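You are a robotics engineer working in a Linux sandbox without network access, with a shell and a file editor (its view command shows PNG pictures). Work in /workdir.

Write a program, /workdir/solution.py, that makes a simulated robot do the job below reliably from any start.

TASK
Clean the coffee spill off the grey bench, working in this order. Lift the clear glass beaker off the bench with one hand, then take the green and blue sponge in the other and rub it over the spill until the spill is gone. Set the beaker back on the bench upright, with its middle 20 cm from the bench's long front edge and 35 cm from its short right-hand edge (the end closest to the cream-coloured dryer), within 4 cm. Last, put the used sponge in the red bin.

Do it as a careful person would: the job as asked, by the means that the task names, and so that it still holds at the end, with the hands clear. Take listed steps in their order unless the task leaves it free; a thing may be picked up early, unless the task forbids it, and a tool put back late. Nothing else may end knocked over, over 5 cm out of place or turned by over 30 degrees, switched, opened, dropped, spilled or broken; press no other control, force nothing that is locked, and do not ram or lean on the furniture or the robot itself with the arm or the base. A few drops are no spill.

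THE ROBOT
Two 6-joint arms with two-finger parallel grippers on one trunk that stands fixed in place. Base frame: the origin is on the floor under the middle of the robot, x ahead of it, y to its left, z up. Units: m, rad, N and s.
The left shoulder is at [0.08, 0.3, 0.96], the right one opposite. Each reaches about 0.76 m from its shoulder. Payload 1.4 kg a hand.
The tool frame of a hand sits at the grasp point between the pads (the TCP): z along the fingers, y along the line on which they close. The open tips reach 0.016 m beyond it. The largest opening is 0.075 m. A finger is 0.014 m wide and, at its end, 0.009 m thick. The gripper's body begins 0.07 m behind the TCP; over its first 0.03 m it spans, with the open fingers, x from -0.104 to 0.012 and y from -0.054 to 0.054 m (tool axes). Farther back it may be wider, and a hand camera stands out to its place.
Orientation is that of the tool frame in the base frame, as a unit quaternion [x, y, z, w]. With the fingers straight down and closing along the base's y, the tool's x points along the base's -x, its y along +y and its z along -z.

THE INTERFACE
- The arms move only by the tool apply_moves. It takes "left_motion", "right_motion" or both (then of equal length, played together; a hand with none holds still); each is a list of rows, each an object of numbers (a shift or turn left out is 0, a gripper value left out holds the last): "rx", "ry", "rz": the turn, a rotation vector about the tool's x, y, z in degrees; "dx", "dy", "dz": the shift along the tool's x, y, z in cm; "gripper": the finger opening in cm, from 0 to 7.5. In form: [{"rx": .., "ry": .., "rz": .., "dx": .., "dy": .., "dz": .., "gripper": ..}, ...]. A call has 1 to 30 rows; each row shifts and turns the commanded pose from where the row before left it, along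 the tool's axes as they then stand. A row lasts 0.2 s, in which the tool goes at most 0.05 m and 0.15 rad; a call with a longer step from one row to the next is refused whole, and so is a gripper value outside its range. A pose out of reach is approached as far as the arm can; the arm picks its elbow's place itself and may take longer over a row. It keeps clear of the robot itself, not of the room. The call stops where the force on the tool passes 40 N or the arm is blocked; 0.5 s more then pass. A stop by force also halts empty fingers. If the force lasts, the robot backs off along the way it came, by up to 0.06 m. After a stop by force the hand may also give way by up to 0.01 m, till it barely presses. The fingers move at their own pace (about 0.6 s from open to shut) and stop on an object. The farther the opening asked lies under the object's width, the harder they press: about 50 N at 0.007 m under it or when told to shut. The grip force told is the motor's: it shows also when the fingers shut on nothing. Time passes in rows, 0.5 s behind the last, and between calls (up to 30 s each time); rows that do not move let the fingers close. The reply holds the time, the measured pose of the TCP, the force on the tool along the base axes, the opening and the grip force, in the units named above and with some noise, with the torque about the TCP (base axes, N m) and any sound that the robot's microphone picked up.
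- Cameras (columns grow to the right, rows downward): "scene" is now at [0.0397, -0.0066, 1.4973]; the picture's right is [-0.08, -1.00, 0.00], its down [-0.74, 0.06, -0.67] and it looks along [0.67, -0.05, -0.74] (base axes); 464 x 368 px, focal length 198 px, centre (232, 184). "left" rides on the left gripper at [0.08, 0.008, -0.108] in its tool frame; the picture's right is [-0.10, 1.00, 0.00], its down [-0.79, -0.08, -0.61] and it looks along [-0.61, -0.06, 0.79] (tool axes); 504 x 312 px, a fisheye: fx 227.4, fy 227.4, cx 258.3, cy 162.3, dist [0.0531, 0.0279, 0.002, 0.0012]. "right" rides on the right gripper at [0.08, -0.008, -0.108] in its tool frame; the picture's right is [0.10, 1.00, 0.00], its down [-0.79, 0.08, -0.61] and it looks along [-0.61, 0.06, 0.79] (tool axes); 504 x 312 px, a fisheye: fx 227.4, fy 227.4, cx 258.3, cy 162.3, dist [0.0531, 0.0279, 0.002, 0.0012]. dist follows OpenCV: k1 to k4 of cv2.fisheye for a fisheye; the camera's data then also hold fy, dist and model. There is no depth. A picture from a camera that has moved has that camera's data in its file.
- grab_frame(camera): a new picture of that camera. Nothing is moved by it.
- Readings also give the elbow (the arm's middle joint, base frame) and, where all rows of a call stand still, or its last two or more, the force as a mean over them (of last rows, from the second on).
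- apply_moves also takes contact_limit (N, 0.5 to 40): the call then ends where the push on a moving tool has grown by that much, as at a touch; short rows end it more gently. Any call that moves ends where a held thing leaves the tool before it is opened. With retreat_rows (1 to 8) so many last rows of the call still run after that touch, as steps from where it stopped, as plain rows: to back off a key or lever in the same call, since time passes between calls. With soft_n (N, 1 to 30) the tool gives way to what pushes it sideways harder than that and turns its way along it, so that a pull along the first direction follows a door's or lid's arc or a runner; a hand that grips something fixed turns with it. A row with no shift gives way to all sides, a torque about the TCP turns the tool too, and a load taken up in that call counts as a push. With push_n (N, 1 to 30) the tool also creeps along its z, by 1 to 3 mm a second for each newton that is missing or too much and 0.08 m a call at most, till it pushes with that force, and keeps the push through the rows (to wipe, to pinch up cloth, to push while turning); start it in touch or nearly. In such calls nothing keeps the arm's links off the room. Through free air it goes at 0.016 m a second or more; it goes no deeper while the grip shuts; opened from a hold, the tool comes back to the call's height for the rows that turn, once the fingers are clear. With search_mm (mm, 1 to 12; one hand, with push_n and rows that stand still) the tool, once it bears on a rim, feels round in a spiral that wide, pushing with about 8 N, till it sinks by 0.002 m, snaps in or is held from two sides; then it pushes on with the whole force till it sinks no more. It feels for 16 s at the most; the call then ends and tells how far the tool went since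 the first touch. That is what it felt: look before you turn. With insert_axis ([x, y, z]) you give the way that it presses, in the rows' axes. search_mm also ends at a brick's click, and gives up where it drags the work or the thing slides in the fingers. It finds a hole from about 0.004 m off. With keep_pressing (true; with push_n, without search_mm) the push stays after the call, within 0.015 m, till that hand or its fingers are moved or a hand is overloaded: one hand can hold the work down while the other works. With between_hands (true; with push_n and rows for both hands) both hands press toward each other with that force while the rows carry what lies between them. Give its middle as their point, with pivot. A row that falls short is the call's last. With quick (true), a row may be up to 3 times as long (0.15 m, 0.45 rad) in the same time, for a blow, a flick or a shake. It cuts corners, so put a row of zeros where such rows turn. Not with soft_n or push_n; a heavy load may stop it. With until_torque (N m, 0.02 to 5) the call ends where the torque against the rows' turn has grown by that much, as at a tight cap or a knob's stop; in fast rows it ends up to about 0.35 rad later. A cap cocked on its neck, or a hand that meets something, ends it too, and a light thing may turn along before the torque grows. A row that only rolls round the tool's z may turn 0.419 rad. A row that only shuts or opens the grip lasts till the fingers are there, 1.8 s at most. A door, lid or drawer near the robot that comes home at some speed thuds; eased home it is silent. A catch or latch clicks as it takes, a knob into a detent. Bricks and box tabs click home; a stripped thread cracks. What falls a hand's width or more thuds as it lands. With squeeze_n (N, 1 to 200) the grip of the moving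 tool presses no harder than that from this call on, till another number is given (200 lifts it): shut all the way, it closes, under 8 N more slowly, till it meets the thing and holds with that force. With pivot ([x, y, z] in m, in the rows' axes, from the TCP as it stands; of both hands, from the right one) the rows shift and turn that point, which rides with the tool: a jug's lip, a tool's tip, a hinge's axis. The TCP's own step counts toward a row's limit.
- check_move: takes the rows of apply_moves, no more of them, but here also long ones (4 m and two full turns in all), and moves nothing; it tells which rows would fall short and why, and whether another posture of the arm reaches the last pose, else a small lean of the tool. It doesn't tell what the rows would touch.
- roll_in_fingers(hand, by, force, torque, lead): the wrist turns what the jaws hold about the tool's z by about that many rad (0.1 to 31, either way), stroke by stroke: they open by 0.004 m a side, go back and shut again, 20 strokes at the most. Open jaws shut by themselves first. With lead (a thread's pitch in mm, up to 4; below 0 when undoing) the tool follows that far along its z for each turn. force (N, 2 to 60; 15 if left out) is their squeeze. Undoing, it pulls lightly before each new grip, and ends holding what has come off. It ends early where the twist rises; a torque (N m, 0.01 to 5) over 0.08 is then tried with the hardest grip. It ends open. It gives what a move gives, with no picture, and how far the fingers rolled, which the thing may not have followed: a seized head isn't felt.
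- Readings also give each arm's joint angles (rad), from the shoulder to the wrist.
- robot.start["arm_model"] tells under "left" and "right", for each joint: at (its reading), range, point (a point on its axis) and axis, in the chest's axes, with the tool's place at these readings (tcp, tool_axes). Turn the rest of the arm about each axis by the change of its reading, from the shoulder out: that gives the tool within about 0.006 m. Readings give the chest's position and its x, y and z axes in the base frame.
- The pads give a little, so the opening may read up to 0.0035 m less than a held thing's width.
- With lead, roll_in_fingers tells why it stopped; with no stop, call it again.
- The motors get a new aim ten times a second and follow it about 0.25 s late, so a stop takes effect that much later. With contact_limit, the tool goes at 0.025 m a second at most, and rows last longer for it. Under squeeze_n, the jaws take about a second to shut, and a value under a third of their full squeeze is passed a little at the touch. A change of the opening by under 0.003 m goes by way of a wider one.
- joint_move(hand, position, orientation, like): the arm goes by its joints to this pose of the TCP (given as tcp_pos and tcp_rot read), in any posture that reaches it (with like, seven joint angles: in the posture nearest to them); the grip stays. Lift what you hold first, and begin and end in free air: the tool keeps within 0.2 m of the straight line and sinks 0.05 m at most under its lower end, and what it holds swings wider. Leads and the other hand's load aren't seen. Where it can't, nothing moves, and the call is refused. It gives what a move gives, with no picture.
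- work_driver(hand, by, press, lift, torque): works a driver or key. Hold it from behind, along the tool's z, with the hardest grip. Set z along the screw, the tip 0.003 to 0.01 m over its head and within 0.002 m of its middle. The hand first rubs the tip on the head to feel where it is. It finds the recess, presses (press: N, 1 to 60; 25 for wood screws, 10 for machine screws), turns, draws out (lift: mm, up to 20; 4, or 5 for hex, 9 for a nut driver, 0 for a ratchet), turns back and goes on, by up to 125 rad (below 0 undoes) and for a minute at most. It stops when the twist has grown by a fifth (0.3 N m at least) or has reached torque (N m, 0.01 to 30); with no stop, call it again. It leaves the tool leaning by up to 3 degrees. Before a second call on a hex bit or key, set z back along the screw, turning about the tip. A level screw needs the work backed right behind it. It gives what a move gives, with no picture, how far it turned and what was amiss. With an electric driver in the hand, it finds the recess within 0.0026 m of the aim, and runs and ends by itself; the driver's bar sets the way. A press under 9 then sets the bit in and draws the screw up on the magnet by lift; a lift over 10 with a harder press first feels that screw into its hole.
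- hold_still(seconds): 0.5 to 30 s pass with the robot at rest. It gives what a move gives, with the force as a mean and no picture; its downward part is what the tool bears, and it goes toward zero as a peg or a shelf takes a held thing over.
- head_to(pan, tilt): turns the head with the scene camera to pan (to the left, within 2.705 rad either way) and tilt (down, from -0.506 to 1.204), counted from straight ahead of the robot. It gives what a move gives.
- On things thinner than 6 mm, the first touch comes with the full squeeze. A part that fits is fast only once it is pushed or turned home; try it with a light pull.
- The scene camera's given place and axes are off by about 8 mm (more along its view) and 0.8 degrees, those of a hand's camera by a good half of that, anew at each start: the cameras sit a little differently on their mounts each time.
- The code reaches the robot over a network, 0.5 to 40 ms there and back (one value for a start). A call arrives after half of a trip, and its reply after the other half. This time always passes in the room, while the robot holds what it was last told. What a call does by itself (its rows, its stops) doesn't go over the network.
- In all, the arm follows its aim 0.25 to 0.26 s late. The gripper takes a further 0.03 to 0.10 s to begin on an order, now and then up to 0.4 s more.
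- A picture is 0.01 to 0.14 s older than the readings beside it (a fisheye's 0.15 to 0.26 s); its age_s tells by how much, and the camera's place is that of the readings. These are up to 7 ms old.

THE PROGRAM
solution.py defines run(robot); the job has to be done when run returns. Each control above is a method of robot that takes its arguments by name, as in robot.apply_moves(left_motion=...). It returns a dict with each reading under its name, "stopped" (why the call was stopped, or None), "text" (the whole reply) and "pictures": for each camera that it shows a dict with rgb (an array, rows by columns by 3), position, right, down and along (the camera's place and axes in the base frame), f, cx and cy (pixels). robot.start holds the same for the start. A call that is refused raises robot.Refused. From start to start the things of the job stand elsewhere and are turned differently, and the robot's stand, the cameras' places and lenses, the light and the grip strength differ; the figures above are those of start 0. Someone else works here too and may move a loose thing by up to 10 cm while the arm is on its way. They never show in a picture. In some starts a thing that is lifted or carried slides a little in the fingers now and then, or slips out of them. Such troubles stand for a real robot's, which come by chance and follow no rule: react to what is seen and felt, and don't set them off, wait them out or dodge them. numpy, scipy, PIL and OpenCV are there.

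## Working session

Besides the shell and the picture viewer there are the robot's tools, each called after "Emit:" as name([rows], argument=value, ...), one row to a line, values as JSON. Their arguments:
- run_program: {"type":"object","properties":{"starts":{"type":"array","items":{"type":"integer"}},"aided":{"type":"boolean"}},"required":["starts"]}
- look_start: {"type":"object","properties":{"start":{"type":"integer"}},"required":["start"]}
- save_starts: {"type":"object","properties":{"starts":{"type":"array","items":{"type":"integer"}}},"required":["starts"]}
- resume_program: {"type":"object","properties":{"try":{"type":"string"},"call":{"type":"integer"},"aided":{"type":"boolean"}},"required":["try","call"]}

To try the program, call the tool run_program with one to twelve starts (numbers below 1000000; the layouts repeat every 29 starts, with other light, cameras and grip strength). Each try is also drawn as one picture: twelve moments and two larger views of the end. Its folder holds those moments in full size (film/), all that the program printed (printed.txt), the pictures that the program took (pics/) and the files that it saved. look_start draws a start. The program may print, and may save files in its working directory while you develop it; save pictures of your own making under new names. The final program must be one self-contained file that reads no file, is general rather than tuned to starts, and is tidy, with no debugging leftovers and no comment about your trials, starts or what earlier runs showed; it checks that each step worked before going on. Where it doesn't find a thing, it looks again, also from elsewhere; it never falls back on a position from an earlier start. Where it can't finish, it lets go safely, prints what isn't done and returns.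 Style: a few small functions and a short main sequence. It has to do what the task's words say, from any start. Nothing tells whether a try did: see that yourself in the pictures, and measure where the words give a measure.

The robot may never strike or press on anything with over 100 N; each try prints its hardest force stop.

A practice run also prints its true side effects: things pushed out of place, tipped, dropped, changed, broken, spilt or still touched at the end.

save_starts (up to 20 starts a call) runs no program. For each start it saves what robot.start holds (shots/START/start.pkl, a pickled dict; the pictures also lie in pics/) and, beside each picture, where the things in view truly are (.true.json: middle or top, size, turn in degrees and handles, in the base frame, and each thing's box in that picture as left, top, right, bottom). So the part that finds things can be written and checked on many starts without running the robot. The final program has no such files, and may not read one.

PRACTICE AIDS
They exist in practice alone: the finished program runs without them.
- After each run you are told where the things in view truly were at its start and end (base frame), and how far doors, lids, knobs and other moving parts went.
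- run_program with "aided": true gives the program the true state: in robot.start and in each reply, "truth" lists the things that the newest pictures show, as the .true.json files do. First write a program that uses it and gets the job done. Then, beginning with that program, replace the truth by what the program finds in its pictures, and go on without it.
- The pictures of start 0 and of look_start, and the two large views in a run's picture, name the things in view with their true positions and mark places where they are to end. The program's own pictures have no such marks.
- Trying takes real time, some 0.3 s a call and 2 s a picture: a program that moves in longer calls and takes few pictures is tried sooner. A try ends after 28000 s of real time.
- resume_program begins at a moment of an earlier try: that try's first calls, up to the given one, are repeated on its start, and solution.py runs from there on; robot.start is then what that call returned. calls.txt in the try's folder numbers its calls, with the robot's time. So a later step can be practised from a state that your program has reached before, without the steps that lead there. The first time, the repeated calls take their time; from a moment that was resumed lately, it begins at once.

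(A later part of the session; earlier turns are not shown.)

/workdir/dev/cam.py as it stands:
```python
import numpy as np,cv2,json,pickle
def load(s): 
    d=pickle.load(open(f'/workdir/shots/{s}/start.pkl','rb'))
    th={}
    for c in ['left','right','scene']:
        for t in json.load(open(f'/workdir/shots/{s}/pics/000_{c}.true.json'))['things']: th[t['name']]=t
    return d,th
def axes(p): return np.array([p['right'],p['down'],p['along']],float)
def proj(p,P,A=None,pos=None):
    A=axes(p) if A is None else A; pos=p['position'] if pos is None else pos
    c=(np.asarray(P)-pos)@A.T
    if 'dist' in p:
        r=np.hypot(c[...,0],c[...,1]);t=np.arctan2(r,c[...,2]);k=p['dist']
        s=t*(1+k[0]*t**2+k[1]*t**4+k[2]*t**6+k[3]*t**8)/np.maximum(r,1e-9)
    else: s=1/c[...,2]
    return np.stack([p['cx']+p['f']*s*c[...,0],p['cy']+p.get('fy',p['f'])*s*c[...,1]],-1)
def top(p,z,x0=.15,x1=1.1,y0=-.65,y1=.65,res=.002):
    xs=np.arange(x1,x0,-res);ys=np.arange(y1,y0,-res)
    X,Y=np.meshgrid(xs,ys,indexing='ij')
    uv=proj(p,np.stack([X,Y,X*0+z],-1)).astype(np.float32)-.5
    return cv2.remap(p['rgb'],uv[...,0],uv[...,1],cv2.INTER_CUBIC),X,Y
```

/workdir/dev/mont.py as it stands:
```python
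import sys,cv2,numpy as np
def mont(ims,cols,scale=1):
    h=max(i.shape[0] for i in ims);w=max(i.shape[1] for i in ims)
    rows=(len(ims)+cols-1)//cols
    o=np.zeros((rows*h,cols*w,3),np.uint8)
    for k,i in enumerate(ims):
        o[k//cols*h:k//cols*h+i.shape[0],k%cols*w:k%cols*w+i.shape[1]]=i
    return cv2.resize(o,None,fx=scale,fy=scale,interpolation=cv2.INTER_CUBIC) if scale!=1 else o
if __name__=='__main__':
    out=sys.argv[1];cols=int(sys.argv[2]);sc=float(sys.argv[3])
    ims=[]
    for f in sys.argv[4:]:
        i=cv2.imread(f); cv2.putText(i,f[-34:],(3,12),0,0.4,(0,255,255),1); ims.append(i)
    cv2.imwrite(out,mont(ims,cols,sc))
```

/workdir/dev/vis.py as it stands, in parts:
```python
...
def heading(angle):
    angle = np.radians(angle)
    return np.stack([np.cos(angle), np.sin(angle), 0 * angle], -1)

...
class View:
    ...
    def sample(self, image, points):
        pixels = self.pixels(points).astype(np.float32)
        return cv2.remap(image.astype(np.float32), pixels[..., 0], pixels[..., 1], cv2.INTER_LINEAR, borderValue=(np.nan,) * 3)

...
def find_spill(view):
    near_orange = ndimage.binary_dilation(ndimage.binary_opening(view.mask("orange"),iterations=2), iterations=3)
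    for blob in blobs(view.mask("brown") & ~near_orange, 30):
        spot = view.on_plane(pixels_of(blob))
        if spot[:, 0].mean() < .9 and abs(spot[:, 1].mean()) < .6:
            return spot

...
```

View /workdir/v/a.png

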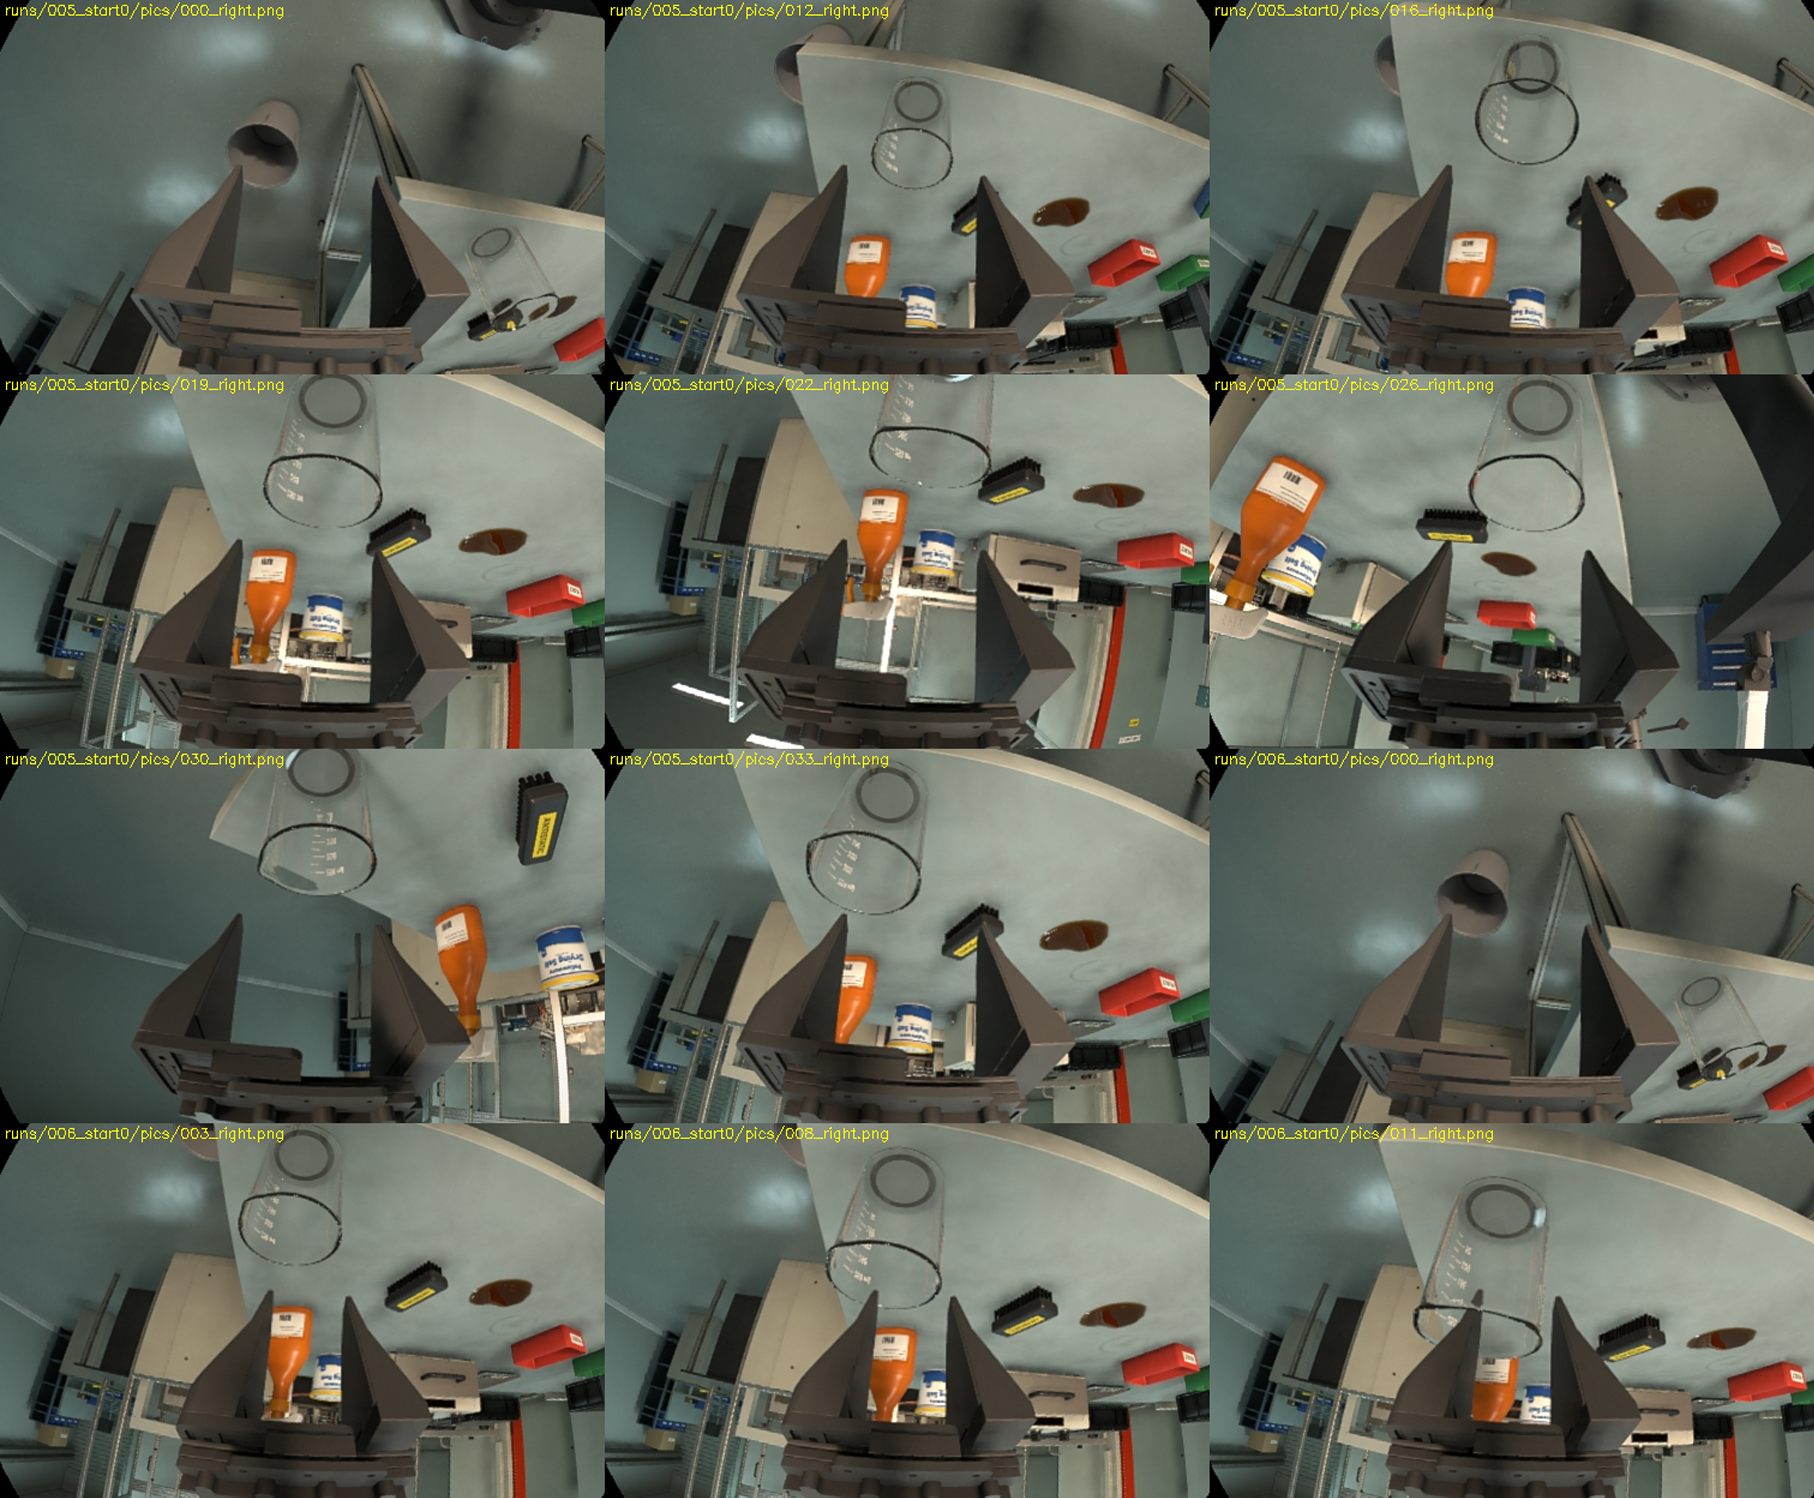

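```bash
cd /workdir; sed -n '/^def main/,$p' solution.py; cut -c1-150 runs/007_start20/printed.txt | grep -v '^   pic' | tail -50; ls runs/007_start20/pics | grep png | tr '\n' ' '; python3 dev/mont.py v/a.png 4 0.95 $(ls runs/007_start20/pics/*left.png | tail -16)
```

```text
def main(r):
    th={t['name']:t for t in r.last['truth']}
    s,az=sp_pose(th['sponge'])
    r.go('left',[.39,.3,.93],orient(0,5))
    for tilt,z,w,back in [(35,.819,.045,.01),(35,.819,.035,.01),(45,.818,.042,.02),(35,.826,.045,.01)]:
        for i in range(2):
            O=orient(az,tilt);u,v=uv(az);g=s-back*u
            r.go('left',g+[0,0,.865],O)
            s,a2=sp_pose(r.pic('left')['sponge']);az+=(a2-az+90)%180-90
        O=orient(az,tilt);u,v=uv(az);g=s-back*u
        print('=====',tilt,z,w,back)
        r.settle('left',g+[0,0,.85],O)
        r.settle('left',g+[0,0,z],O,step=.01)
        r.grip('left',w)
        r.go('left',g+[0,0,.88],O,step=.01);r.pic('left')
        r.go('left',g+.05*u+[0,0,.87],O)
        r.go('left',g+.03*u+[0,0,z-.02],O,step=.01,still=3);r.pic('left')
        for d in [u,-u,v,-v,u,-u,v,-v]:
            r.go('left',g+.03*u+.04*d+[0,0,z-.02],step=.015)
        r.pic('left')
        r.go('left',g+[0,0,.87],O,step=.01);r.pic('left')
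        r.go('left',g+[0,0,z],O,step=.01)
        r.grip('left',.075)
        r.go('left',g+[0,0,.88],O,step=.01)
        s,a2=sp_pose(r.pic('left')['sponge']);az+=(a2-az+90)%180-90
go left [0.4325 0.1998 0.8664] err [ 1.8  4.3 -3.6] [1.3 0.5 0. ] F [3.9, -0.9, -0.3] w 0.0365 9.0 t 59.4 None
go left [0.4321 0.1988 0.8222] err [1.4 3.3 3.2] [ 0.8 -0.2  0. ] F [-0.4, 0.1, 3.1] w 0.0366 9.8 t 61.1 None
grip left [0.4303 0.199  0.8195] err [-0.4  3.5  0.5] [1.  0.2 0.2] F [-1.51, 0.92, 1.24] w 0.0745 0.1 t 62.5 None
go left [0.4283 0.1998 0.8717] err [-2.4  4.3 -8.3] [1.4 1.5 0.1] F [-0.5, 0.6, -3.0] w 0.0745 0.1 t 64.4 None
go left [0.4197 0.1999 0.8605] err [-0.9  0.7 -4.5] [0.2 1.4 0.4] F [6.2, -3.2, -1.4] w 0.0745 0.0 t 65.4 None
go left [0.4189 0.2001 0.8604] err [-1.7  0.9 -4.6] [0.2 1.5 0.4] F [3.48, -1.76, -0.69] w 0.0745 0.0 t 66.1 None
===== 45 0.818 0.042 0.02
go left [0.4214 0.1987 0.8517] err [ 0.8 -0.5  1.7] [-0.2  0.3  0.3] F [-0.6, -0.7, 2.5] w 0.0745 0.1 t 66.9 None
go left [0.4189 0.1996 0.8192] err [-1.7  0.4  1.2] [-0.1  0.5  0.2] F [-1.2, 1.4, 3.0] w 0.0745 0.1 t 68.2 None
go left [0.419  0.1999 0.8169] err [-3.3  1.2  0.1] [0.1 0.8 0.2] F [-1.2, 0.9, 2.6] w 0.0744 0.0 t 68.9 None
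go left [0.4199 0.2003 0.8174] err [-3.9  2.3 -0.5] [0.1 0.6 0.3] F [-3.9, 0.6, 1.0] w 0.0745 0.0 t 69.6 None
grip left [0.4209 0.2001 0.8174] err [-2.9  2.1 -0.5] [0.1 0.3 0.4] F [-3.3, 2.04, 2.14] w 0.0426 7.5 t 71.1 None
go left [0.4165 0.2021 0.871 ] err [-4.1  2.9 -9. ] [0.8 1.5 0.3] F [2.2, -0.2, -1.9] w 0.0426 7.5 t 73.0 None
go left [0.4598 0.2273 0.8665] err [-4.3  3.6 -3.5] [0.8 0.8 0.6] F [-7.2, 2.7, 0.2] w 0.0425 7.0 t 74.0 None
go left [0.4539 0.2177 0.815 ] err [ 7.2  3.8 17. ] [ 1.1 -1.9  0.6] F [-3.33, 0.69, 9.74] w 0.0425 7.3 t 76.7 None
go left [0.4575 0.2199 0.8172] err [-24.  -13.7  19.2] [ 2.2 -0.6 -0.9] F [-0.9, -0.4, 1.5] w 0.0426 7.3 t 77.8 stopped in row 3 (left hand): the forc
go left [0.4346 0.1967 0.8142] err [22.7  2.4 16.2] [-0.  -5.5  2.1] F [4.3, 0.6, 3.7] w 0.0427 7.2 t 79.1 None
go left [0.4411 0.2121 0.8168] err [ 14.  -36.7  18.8] [-3.6 -4.8 -2. ] F [-0.5, -0.1, 1.3] w 0.0429 7.7 t 80.5 stopped in row 4 (left hand): the forc
go left [0.4619 0.1919 0.814 ] err [-4.5 12.8 16. ] [ 4.  -0.6  1. ] F [-11.8, 4.8, 13.6] w 0.0426 5.0 t 81.9 None
go left [0.4666 0.1925 0.8159] err [-14.9 -41.1  17.9] [ 3.6 -1.2  0.5] F [-1.7, 1.9, 0.0] w 0.0429 7.5 t 82.8 stopped in row 3 (left hand): the force
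go left [0.4328 0.1878 0.8147] err [20.9 -6.5 16.7] [-2.1 -5.   0.7] F [3.1, -1.7, 5.2] w 0.0429 7.0 t 84.3 None
go left [0.437  0.1958 0.8185] err [  9.9 -53.   20.5] [-3.9 -5.2 -1.7] F [-0.3, -0.1, -0.2] w 0.0429 7.7 t 85.4 stopped in row 4 (left hand): the for
go left [0.4469 0.191  0.8159] err [-19.5  11.9  17.9] [ 2.3 -0.3  0.6] F [-1.0, 0.2, 1.5] w 0.0429 7.6 t 86.6 stopped in row 3 (left hand): the force
go left [0.4173 0.2007 0.8627] err [-3.3  1.5 -7.3] [ 0.3  1.1 -0.6] F [-2.1, 0.0, -2.8] w 0.0428 6.7 t 88.5 None
go left [0.4233 0.1974 0.8218] err [ 2.7 -1.8  3.8] [-0.4 -0.3 -0.5] F [-1.0, -0.6, 2.5] w 0.0428 6.9 t 90.3 None
grip left [0.4227 0.1971 0.8205] err [ 2.1 -2.1  2.5] [-0.2  0.  -0.5] F [-0.57, 0.23, 1.87] w 0.0747 0.1 t 91.6 None
go left [0.4184 0.1996 0.8734] err [-2.2  0.4 -6.6] [ 0.2  1.  -0.6] F [0.0, -0.4, -2.5] w 0.0747 0.1 t 93.5 None
go left [0.4296 0.2029 0.8655] err [-1.3 -1.9  0.5] [-0.7 -0.3 -0.2] F [-6.3, 2.3, 0.3] w 0.0747 0.0 t 94.6 None
go left [0.4296 0.2029 0.8657] err [-1.3 -1.9  0.7] [-0.7 -0.3 -0.2] F [-3.26, 1.33, 0.12] w 0.0747 0.1 t 95.4 None
===== 35 0.826 0.045 0.01
go left [0.4316 0.2024 0.8536] err [ 0.7 -2.4  3.6] [-0.7 -0.5 -0.2] F [0.5, -1.3, 2.4] w 0.0747 0.0 t 96.1 None
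go left [0.4318 0.2046 0.85  ] err [ 1.6 -2.7  3.6] [-0.7 -0.4 -0.1] F [0.2, -0.8, 3.6] w 0.0747 0.0 t 96.8 None
go left [0.4326 0.2032 0.8296] err [ 1.7 -1.6  3.6] [-0.7 -0.3 -0.3] F [0.1, -0.7, 2.0] w 0.0747 0.1 t 97.9 None
go left [0.43   0.2047 0.8252] err [ 0.8 -1.8  2.8] [-0.7 -0.3 -0.3] F [0.1, -0.9, 1.8] w 0.0747 0.0 t 98.6 None
grip left [0.4307 0.2046 0.8255] err [ 1.5 -1.9  3.1] [-0.7 -0.4 -0.2] F [-1.28, 0.29, 2.01] w 0.0457 6.1 t 100.0 None
go left [0.4281 0.2045 0.8724] err [-2.8 -0.3 -7.6] [-0.   1.2 -0.3] F [-0.4, 0.3, -3.9] w 0.0456 5.0 t 101.7 None
go left [0.4731 0.2244 0.8695] err [-3.3 -1.2 -0.5] [-0.4  0.3  0. ] F [-5.6, 0.7, -0.3] w 0.0456 5.6 t 102.6 None
go left [0.4685 0.2175 0.8219] err [10.3  0.2 15.9] [-0.2 -2.4 -0.1] F [-1.12, 0.84, 7.37] w 0.0458 6.6 t 105.1 None
go left [0.4985 0.2271 0.8194] err [ 3.9 -6.8 13.4] [-0.8 -1.8 -0.5] F [-10.4, 0.3, 5.9] w 0.0458 6.9 t 106.2 None
go left [0.4476 0.1996 0.8224] err [25.8 -1.1 16.4] [-1.  -5.3  0.6] F [6.9, 0.0, 1.2] w 0.0457 6.3 t 108.0 None
go left [0.461  0.2365 0.8204] err [ 19.4 -17.2  14.4] [-3.3 -4.4 -1.3] F [0.2, -3.4, 4.5] w 0.0457 6.6 t 109.3 None
go left [0.4827 0.1939 0.8198] err [ 7.9 13.  13.8] [ 1.9 -2.1  0.9] F [-3.8, 4.4, 5.0] w 0.0457 6.5 t 111.0 None
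go left [0.5033 0.2196 0.8197] err [  8.7 -14.3  13.7] [-2.1 -2.3 -1.1] F [-5.1, -2.3, 5.1] w 0.0457 6.8 t 112.3 None
go left [0.449  0.1984 0.8217] err [27.2 -2.3 15.7] [-1.1 -5.6  0.5] F [5.0, 0.8, 2.3] w 0.0457 6.3 t 114.0 None
go left [0.4607 0.2369 0.8202] err [ 19.1 -16.8  14.2] [-3.2 -4.2 -1.2] F [-0.4, -3.7, 5.3] w 0.0457 6.0 t 115.3 None
go left [0.4826 0.1942 0.82  ] err [ 7.8 13.3 14. ] [ 1.9 -2.2  1. ] F [-4.1, 4.4, 5.1] w 0.0457 6.4 t 117.0 None
go left [0.4333 0.2036 0.8662] err [ 2.4 -1.2 -3.8] [-0.2  0.3 -0.4] F [2.7, 0.0, -2.0] w 0.0456 5.7 t 119.4 None
go left [0.4331 0.204  0.8286] err [ 2.2 -0.8  2.6] [-0.5 -0.1 -0.4] F [-1.1, -0.3, 2.4] w 0.0456 5.4 t 120.9 None
grip left [0.4329 0.2036 0.8285] err [ 2.  -1.2  2.5] [-0.5 -0.1 -0.4] F [-0.8, 0.29, 1.49] w 0.0748 0.1 t 122.2 None
go left [0.4291 0.2047 0.8735] err [-1.8 -0.1 -6.5] [-0.1  1.1 -0.5] F [-1.0, 0.7, -2.2] w 0.0748 0.1 t 123.9 None
000_left.png 000_right.png 000_scene.png 003_left.png 005_left.png 014_left.png 017_left.png 028_left.png 031_left.png 036_left.png 038_left.png 040_left.png 048_left.png 052_left.png 063_left.png 065_left.png 070_left.png 072_left.png 074_left.png 082_left.png 086_left.png 097_left.png 099_left.png 104_left.png 106_left.png 109_left.png 117_left.png 120_left.png 131_left.png 133_left.png 138_left.png 
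```

View /workdir/v/a.png

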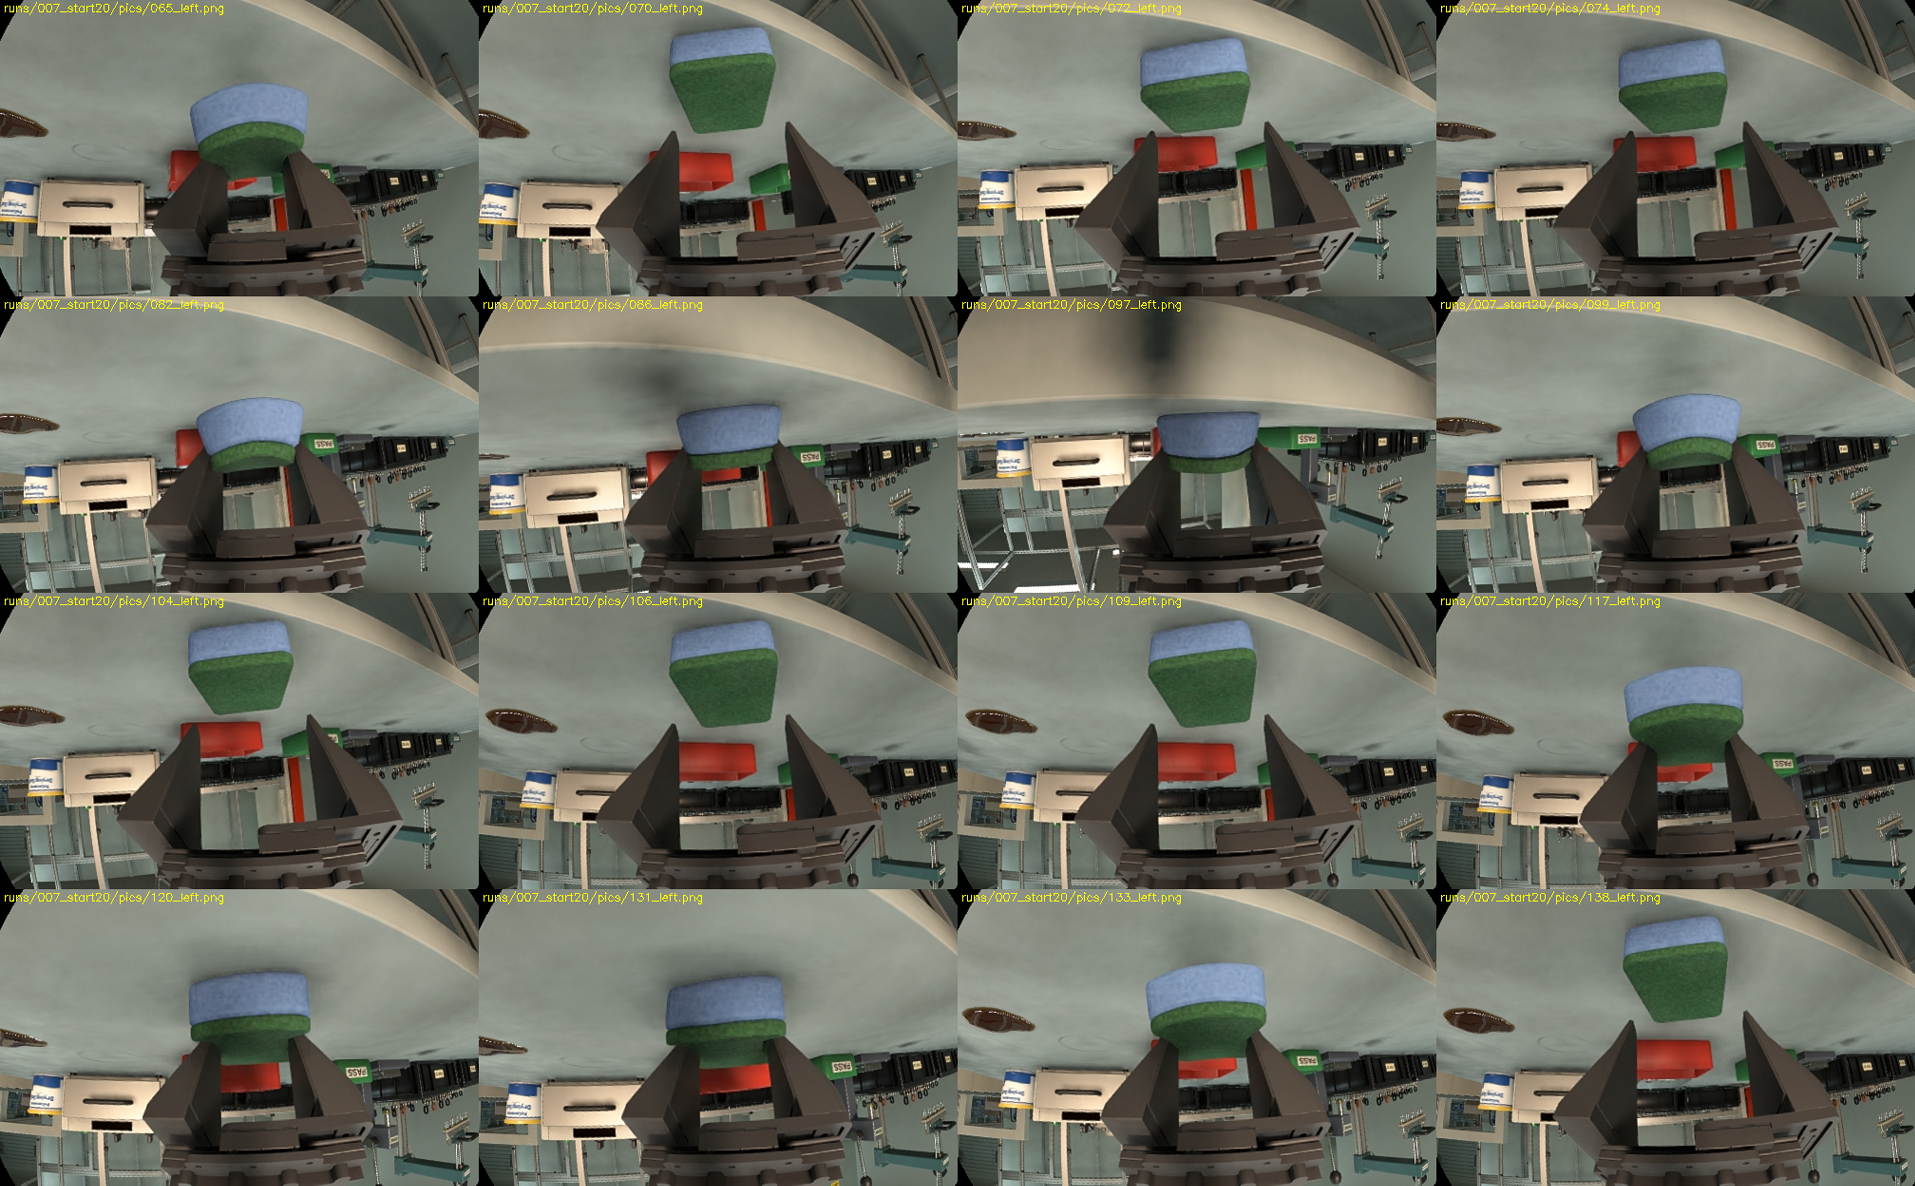

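```bash
cd /workdir; python3 - <<'E'
import sys;sys.path.insert(0,'dev')
import pickle,cv2,numpy as np
from mont import mont
from cam import top
log=pickle.load(open('runs/006_start0/log.pkl','rb'))
ims=[]
for i,l in enumerate(log):
    for c,p in l.get('pictures',{}).items():
        if i>=33:
            if c=='left': ims.append(p['rgb'][...,::-1].copy())
            if c=='scene': ims.append(top(p,.8,x0=.42,x1=.73,y0=-.28,y1=.22,res=.001)[0][...,::-1].copy())
            print(i,c,[(t['name'],{k:v for k,v in t.items() if k!='name'}) for t in l['truth'] if 'spill' in t['name'] or 'coffee' in t['name']])
print({t['name'] for l in log for t in l.get('truth',[])})
cv2.imwrite('v/a.png',mont(ims,3,1.2))
E
tail -22 runs/006_start0/printed.txt | cut -c1-250
```

```text
33 scene []
50 left []
51 scene []
55 left []
57 left []
58 scene []
{'dryer heat switch', 'dryer start button', 'dryer drawer', 'lab beaker', 'sponge', 'alcohol spray bottle', 'alcohol spray bottle trigger', 'dryer power switch', 'antistatic brush', 'reject bin', 'pass bin'}
go left [ 0.572 -0.035  0.84 ] err [4.9 0.9 1.7] [ 0.  -1.1  0.3] F [6.9, -3.4, 2.4] w 0.0058 16.9 t 33.3 None []
shift left [0.5766, -0.0339, 0.8409] F [4.5, -2.1, 3.8] [5.5, -2.41, 3.32] w 0.0058 16.7 t 34.5 None
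shift left [0.5765, -0.0342, 0.8412] F [-2.0, 3.1, 2.4] [-5.03, 4.15, 1.79] w 0.0058 16.2 t 35.6 None
shift left [0.5765, -0.0343, 0.8408] F [3.1, -0.3, 3.1] [4.27, -1.58, 3.38] w 0.0058 16.8 t 36.7 None
shift left [0.5772, -0.0346, 0.8395] F [4.6, -1.9, 4.2] [6.1, -2.63, 4.4] w 0.0058 16.7 t 37.9 None
shift left [0.5778, -0.0346, 0.8377] F [4.3, -1.9, 4.5] [4.28, -1.49, 4.56] w 0.0058 17.4 t 39.0 None
shift left [0.5783, -0.0347, 0.8373] F [5.3, -1.3, 5.2] [4.74, -1.04, 5.25] w 0.0058 16.6 t 40.1 None
shift left [0.5787, -0.0349, 0.8371] F [2.9, -1.0, 6.1] [3.14, -0.09, 5.89] w 0.0058 16.7 t 41.3 None
shift left [0.579, -0.0351, 0.8368] F [1.7, -0.3, 6.7] [1.95, 0.4, 6.25] w 0.0058 17.0 t 42.4 None
shift left [0.5802, -0.0348, 0.8348] F [2.5, 0.0, 6.1] [5.04, -1.45, 6.35] w 0.0058 17.0 t 43.6 None
shift left [0.5809, -0.0348, 0.8333] F [4.1, 0.0, 6.9] [4.99, -1.41, 6.99] w 0.0058 16.9 t 44.7 None
shift left [0.5829, -0.0338, 0.8313] F [7.6, -3.7, 6.5] [5.12, -1.52, 6.88] w 0.0057 15.7 t 45.9 None
shift left [0.5836, -0.0336, 0.8305] F [3.0, -0.7, 6.6] [4.59, -1.05, 7.24] w 0.0057 16.0 t 47.0 None
   pic left 51 [{'name': 'lab beaker', 'centre': [0.42, -0.381, 0.899], 'size': [0.075, 0.071, 0.095], 'yaw': 36.0, 'tilt': 4, 'foot_top_z': [0.849, 0.949]}, {'name': 'sponge', 'centre': [0.581, -0.05, 0.816], 'corners': [[0.635, -0.052, 0.804], [0.5
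   pic scene 52 [{'name': 'lab beaker', 'centre': [0.42, -0.381, 0.899], 'size': [0.075, 0.071, 0.095], 'yaw': 36.0, 'tilt': 4, 'foot_top_z': [0.849, 0.949]}, {'name': 'sponge', 'centre': [0.581, -0.05, 0.816], 'corners': [[0.635, -0.052, 0.804], [0.
shift left [0.5912, -0.0211, 0.8299] F [-4.9, 0.1, 5.9] [4.59, -1.05, 7.24] w 0.0058 16.7 t 48.4 None
shift left [0.5757, -0.0589, 0.833] F [4.3, 0.8, 7.0] [4.59, -1.05, 7.24] w 0.0055 18.1 t 51.0 None
shift left [0.5828, -0.049, 0.8306] F [1.8, -1.4, 7.8] [4.59, -1.05, 7.24] w 0.0055 18.7 t 52.3 None
   pic left 56 [{'name': 'lab beaker', 'centre': [0.419, -0.381, 0.899], 'size': [0.075, 0.071, 0.095], 'yaw': 36.0, 'tilt': 4, 'foot_top_z': [0.849, 0.949]}, {'name': 'sponge', 'centre': [0.579, -0.072, 0.816], 'corners': [[0.633, -0.072, 0.803], [0
go left [0.488 0.02  0.88 ] err [ -7.8   5.8 -29.3] [ 2.3  4.3 -0.2] F [6.5, -4.9, -0.7] w 0.0055 17.6 t 53.9 None []
   pic left 58 [{'name': 'lab beaker', 'centre': [0.42, -0.381, 0.899], 'size': [0.075, 0.071, 0.095], 'yaw': 36.0, 'tilt': 4, 'foot_top_z': [0.849, 0.949]}, {'name': 'sponge', 'centre': [0.479, 0.004, 0.824], 'corners': [[0.533, 0.014, 0.82], [0.459
   pic scene 59 [{'name': 'lab beaker', 'centre': [0.42, -0.382, 0.899], 'size': [0.075, 0.071, 0.095], 'yaw': 36.0, 'tilt': 4, 'foot_top_z': [0.849, 0.949]}, {'name': 'sponge', 'centre': [0.478, 0.004, 0.824], 'corners': [[0.532, 0.014, 0.82], [0.45
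```

View /workdir/v/a.png

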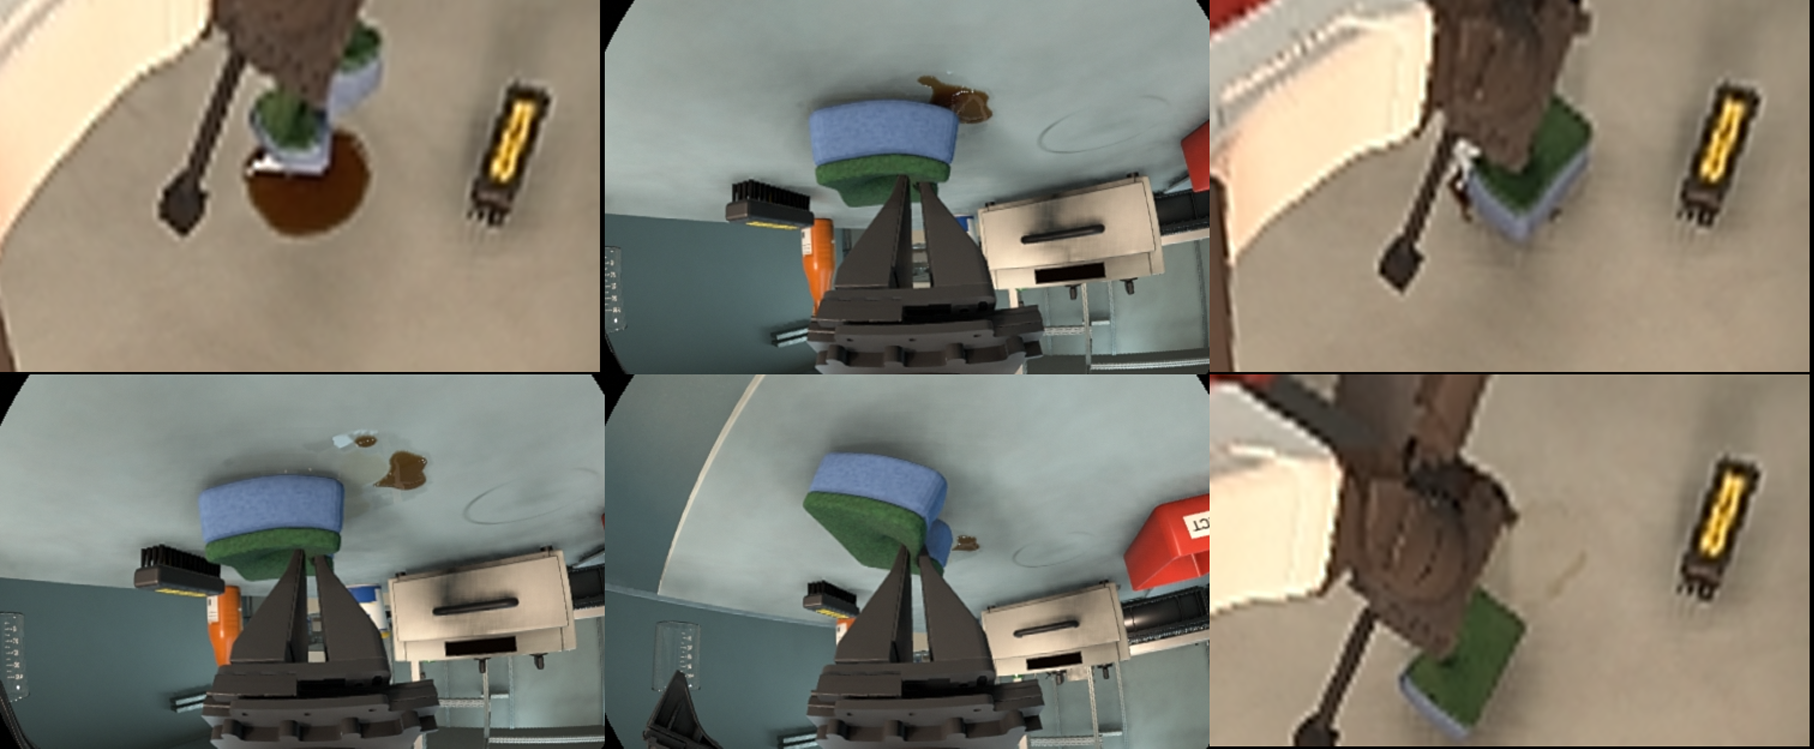

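```bash
cd /workdir; cat >> dev/vis.py <<'E'


def edge_scores(view, inside, outward, along):
    steps = np.arange(0.04, 0.7, 0.002)
    points = inside + steps[:, None, None] * heading(outward) + np.arange(*along, 0.002)[:, None] * heading(outward + 90)
    across = lengthwise = 0
    for channel in (view.light, view.red, view.blue):
        flat = view.sample(channel, points)
        across = across + ndimage.gaussian_filter(flat, (1, 3), order=(1, 0)) ** 2
        lengthwise = lengthwise + ndimage.gaussian_filter(flat, (1, 3), order=(0, 1)) ** 2
    edge = np.nan_to_num(np.sqrt(across) - 3 * np.sqrt(lengthwise))
    crest = edge >= ndimage.maximum_filter1d(edge, 3, axis=0)
    return steps, ndimage.maximum_filter1d((crest & (edge > 0.008)).astype(float), 3, axis=0).mean(1)
E
cat > dev/t9.py <<'E'
import sys,os,time;sys.path.insert(0,'dev')
from cam import load
from vis import *
from base import sp_pose
import matplotlib
E
python3 -c "import matplotlib" ; cat > dev/t9.py <<'E'
import sys,os,time;sys.path.insert(0,'dev')
from cam import load
from vis import *
from mont import mont
from base import sp_pose
np.set_printoptions(precision=3,suppress=True,linewidth=200)
S=[s for s in sorted(int(x) for x in os.listdir('shots')) if os.path.exists(f'shots/{s}/start.pkl')]
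ims=[]
for s in S:
    d,th=load(s);t0=time.time();v=View(d['pictures']['scene'])
    sp=find_spill(v);m=(sp.max(0)+sp.min(0))/2
    im=np.zeros((110,330,3),np.uint8);o=f'{s:2d}'
    for out,al,col in((180,(-.3,.2),(0,255,0)),(-90,(-.15,.25),(0,200,255))):
        R=[edge_scores(v,m,out+y,al) for y in np.arange(-3,3.1,.5)];st=R[0][0];A=np.array([r[1] for r in R]);p=A.max(0)
        cv2.polylines(im,[np.c_[np.arange(len(p)),105-100*p].astype(np.int32)],False,col)
        pk=[i for i in range(2,len(p)-2) if p[i]>=p[i-2:i+3].max() and p[i]>.3]
        o+=' | '+' '.join('%.3f(%.2f)'%(st[i],p[i]) for i in pk[:4]).ljust(48)
    b=np.array(th['lab beaker']['centre']);bo=np.array(th['alcohol spray bottle']['centre'])
    print(o,'beaker-bottle',(b-bo)[:2],'%.1fs'%(time.time()-t0));cv2.putText(im,str(s),(3,12),0,.4,(255,255,255));ims.append(im)
cv2.imwrite('v/a.png',mont(ims,5,1.1))
E
python3 dev/t9.py
```

```text
Traceback (most recent call last):
  File "<string>", line 1, in <module>
    import matplotlib
ModuleNotFoundError: No module named 'matplotlib'
Traceback (most recent call last):
  File "/workdir/dev/t9.py", line 18, in <module>
    b=np.array(th['lab beaker']['centre']);bo=np.array(th['alcohol spray bottle']['centre'])
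                                                       ~~^^^^^^^^^^^^^^^^^^^^^^^^
KeyError: 'alcohol spray bottle'
```

```bash
cd /workdir; sed -i "s/bo=np.array(th\['alcohol spray bottle'\]\['centre'\])/bo=np.array(th.get('alcohol spray bottle',{'centre':[9,9,9]})['centre'])/" dev/t9.py; python3 dev/t9.py
```

```text
 0 | 0.200(0.92) 0.216(1.00) 0.410(1.00) 0.412(1.00)  | 0.412(0.93)                                      beaker-bottle [-8.576 -9.315] 1.2s
 1 | 0.188(0.54) 0.200(1.00) 0.202(1.00) 0.474(0.32)  | 0.308(0.44) 0.412(0.41) 0.446(0.45) 0.454(0.35)  beaker-bottle [-0.314  0.149] 1.1s
 2 | 0.198(1.00) 0.200(1.00) 0.210(0.98) 0.302(0.98)  | 0.404(0.94)                                      beaker-bottle [-0.239  0.008] 1.3s
 3 | 0.196(0.97) 0.210(1.00) 0.212(1.00) 0.396(1.00)  | 0.402(0.97)                                      beaker-bottle [-8.518 -9.3  ] 1.2s
 4 | 0.194(0.91) 0.212(0.97) 0.396(1.00) 0.398(1.00)  | 0.152(0.60) 0.184(0.36) 0.264(0.33) 0.282(0.54)  beaker-bottle [-0.199  0.214] 1.3s
 5 | 0.200(1.00) 0.202(1.00) 0.214(0.96) 0.356(0.96)  | 0.196(0.44) 0.314(0.33) 0.318(0.33) 0.338(0.31)  beaker-bottle [-0.285  0.189] 1.3s
 6 | 0.198(1.00) 0.200(1.00) 0.208(0.99) 0.256(0.95)  | 0.158(0.47) 0.264(0.43) 0.272(0.33) 0.308(0.39)  beaker-bottle [-0.241  0.043] 1.3s
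 7 | 0.202(1.00) 0.204(1.00) 0.216(0.96) 0.362(0.99)  | 0.412(0.90) 0.414(0.90)                          beaker-bottle [-0.257  0.146] 1.3s
 8 | 0.192(1.00) 0.206(0.97) 0.344(0.99) 0.600(0.79)  | 0.300(0.43) 0.394(0.46) 0.400(0.45) 0.422(0.41)  beaker-bottle [-0.264  0.063] 1.5s
 9 | 0.192(1.00) 0.194(1.00) 0.202(1.00) 0.204(1.00)  | 0.356(0.43) 0.364(0.31) 0.402(0.86) 0.500(0.30)  beaker-bottle [-0.089  0.207] 1.9s
10 | 0.200(1.00) 0.216(1.00) 0.218(1.00) 0.230(0.36)  | 0.404(0.93)                                      beaker-bottle [-8.58  -9.273] 1.2s
11 | 0.184(0.96) 0.204(1.00) 0.390(1.00) 0.392(1.00)  | 0.398(0.79)                                      beaker-bottle [-8.591 -9.286] 1.2s
12 | 0.194(0.92) 0.212(1.00) 0.214(1.00) 0.400(1.00)  | 0.346(0.34) 0.390(0.32) 0.410(0.60)              beaker-bottle [-0.341  0.134] 1.2s
13 | 0.198(1.00) 0.200(1.00) 0.208(1.00) 0.210(1.00)  | 0.200(0.33) 0.362(0.44) 0.388(0.34) 0.410(0.86)  beaker-bottle [-0.199  0.098] 1.8s
14 | 0.196(1.00) 0.206(0.96) 0.300(0.96) 0.560(0.41)  | 0.296(0.50) 0.404(0.47) 0.428(0.43) 0.444(0.30)  beaker-bottle [-0.213  0.14 ] 1.2s
16 | 0.198(0.84) 0.214(0.95) 0.406(0.94)              | 0.408(0.70)                                      beaker-bottle [-8.566 -9.287] 1.2s
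17 | 0.184(0.96) 0.200(1.00) 0.202(1.00) 0.204(1.00)  | 0.356(0.45) 0.404(0.51) 0.412(0.75) 0.474(0.31)  beaker-bottle [-0.208  0.043] 1.2s
18 | 0.202(0.97) 0.218(1.00) 0.408(1.00) 0.670(0.80)  | 0.410(0.94)                                      beaker-bottle [-8.445 -9.347] 1.1s
19 | 0.190(0.87) 0.198(0.68) 0.208(1.00) 0.210(1.00)  | 0.260(0.53) 0.270(0.39) 0.392(0.41) 0.402(0.51)  beaker-bottle [-0.114  0.098] 1.3s
20 | 0.198(0.85) 0.218(1.00) 0.234(0.33) 0.408(1.00)  | 0.412(0.85)                                      beaker-bottle [-0.275  0.104] 1.2s
21 | 0.200(1.00) 0.202(1.00) 0.208(1.00) 0.210(1.00)  | 0.214(0.49) 0.336(0.43) 0.354(0.31) 0.382(0.43)  beaker-bottle [-0.235 -0.031] 1.2s
22 | 0.196(1.00) 0.210(0.99) 0.348(0.97) 0.604(0.78)  | 0.194(0.34) 0.396(0.84)                          beaker-bottle [-0.292  0.098] 1.1s
23 | 0.200(1.00) 0.202(1.00) 0.212(1.00) 0.214(1.00)  | 0.416(0.80)                                      beaker-bottle [-0.166  0.01 ] 1.2s
24 | 0.192(0.98) 0.206(0.93) 0.348(0.93)              | 0.412(1.00) 0.526(0.36) 0.538(0.37) 0.574(0.41)  beaker-bottle [-0.301 -0.01 ] 1.1s
25 | 0.196(0.95) 0.214(1.00) 0.396(1.00) 0.398(1.00)  | 0.400(0.96) 0.464(0.36) 0.466(0.36) 0.514(0.41)  beaker-bottle [-0.33   0.046] 1.1s
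26 | 0.196(1.00) 0.198(1.00) 0.208(1.00) 0.210(1.00)  | 0.404(0.94)                                      beaker-bottle [-0.302  0.047] 1.1s
27 | 0.148(0.32) 0.192(1.00) 0.194(1.00) 0.196(1.00)  | 0.114(0.36) 0.298(0.43) 0.404(0.50)              beaker-bottle [-0.294  0.267] 1.2s
28 | 0.192(1.00) 0.194(1.00) 0.200(1.00) 0.202(1.00)  | 0.398(0.94)                                      beaker-bottle [-0.206 -0.015] 1.4s
29 | 0.196(0.92) 0.214(1.00) 0.216(1.00) 0.406(1.00)  | 0.406(0.90)                                      beaker-bottle [-8.576 -9.315] 1.1s
30 | 0.172(0.33) 0.178(0.32) 0.186(0.48) 0.198(1.00)  | 0.312(0.42) 0.404(0.35) 0.410(0.37) 0.450(0.41)  beaker-bottle [-0.314  0.149] 1.1s
31 | 0.198(1.00) 0.200(1.00) 0.208(1.00) 0.210(1.00)  | 0.412(0.85)                                      beaker-bottle [-0.239  0.008] 1.1s
32 | 0.184(1.00) 0.200(1.00) 0.388(1.00) 0.390(1.00)  | 0.404(0.99)                                      beaker-bottle [-8.518 -9.3  ] 1.2s
33 | 0.194(0.93) 0.210(0.97) 0.384(0.38) 0.396(1.00)  | 0.144(0.52) 0.150(0.53) 0.172(0.33) 0.254(0.34)  beaker-bottle [-0.199  0.214] 1.1s
34 | 0.194(0.98) 0.208(0.92) 0.344(1.00) 0.598(0.63)  | 0.194(0.42) 0.298(0.34) 0.318(0.31) 0.336(0.37)  beaker-bottle [-0.285  0.189] 1.2s
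35 | 0.194(1.00) 0.196(1.00) 0.202(1.00) 0.204(1.00)  | 0.158(0.41) 0.186(0.34) 0.254(0.42) 0.300(0.33)  beaker-bottle [-0.241  0.043] 1.1s
36 | 0.198(1.00) 0.210(0.93) 0.350(0.95) 0.352(0.95)  | 0.206(0.34) 0.232(0.33) 0.234(0.33) 0.304(0.38)  beaker-bottle [-0.257  0.146] 1.2s
37 | 0.200(1.00) 0.202(1.00) 0.212(0.99) 0.356(1.00)  | 0.310(0.36) 0.408(0.64) 0.430(0.41) 0.444(0.32)  beaker-bottle [-0.264  0.063] 1.1s
38 | 0.192(1.00) 0.194(1.00) 0.204(1.00) 0.296(0.95)  | 0.352(0.46) 0.404(0.82) 0.502(0.34) 0.510(0.31)  beaker-bottle [-0.089  0.207] 1.1s
44 | 0.192(1.00) 0.194(1.00) 0.202(0.94) 0.298(0.96)  | 0.404(0.95)                                      beaker-bottle [-0.272 -0.004] 1.2s
```

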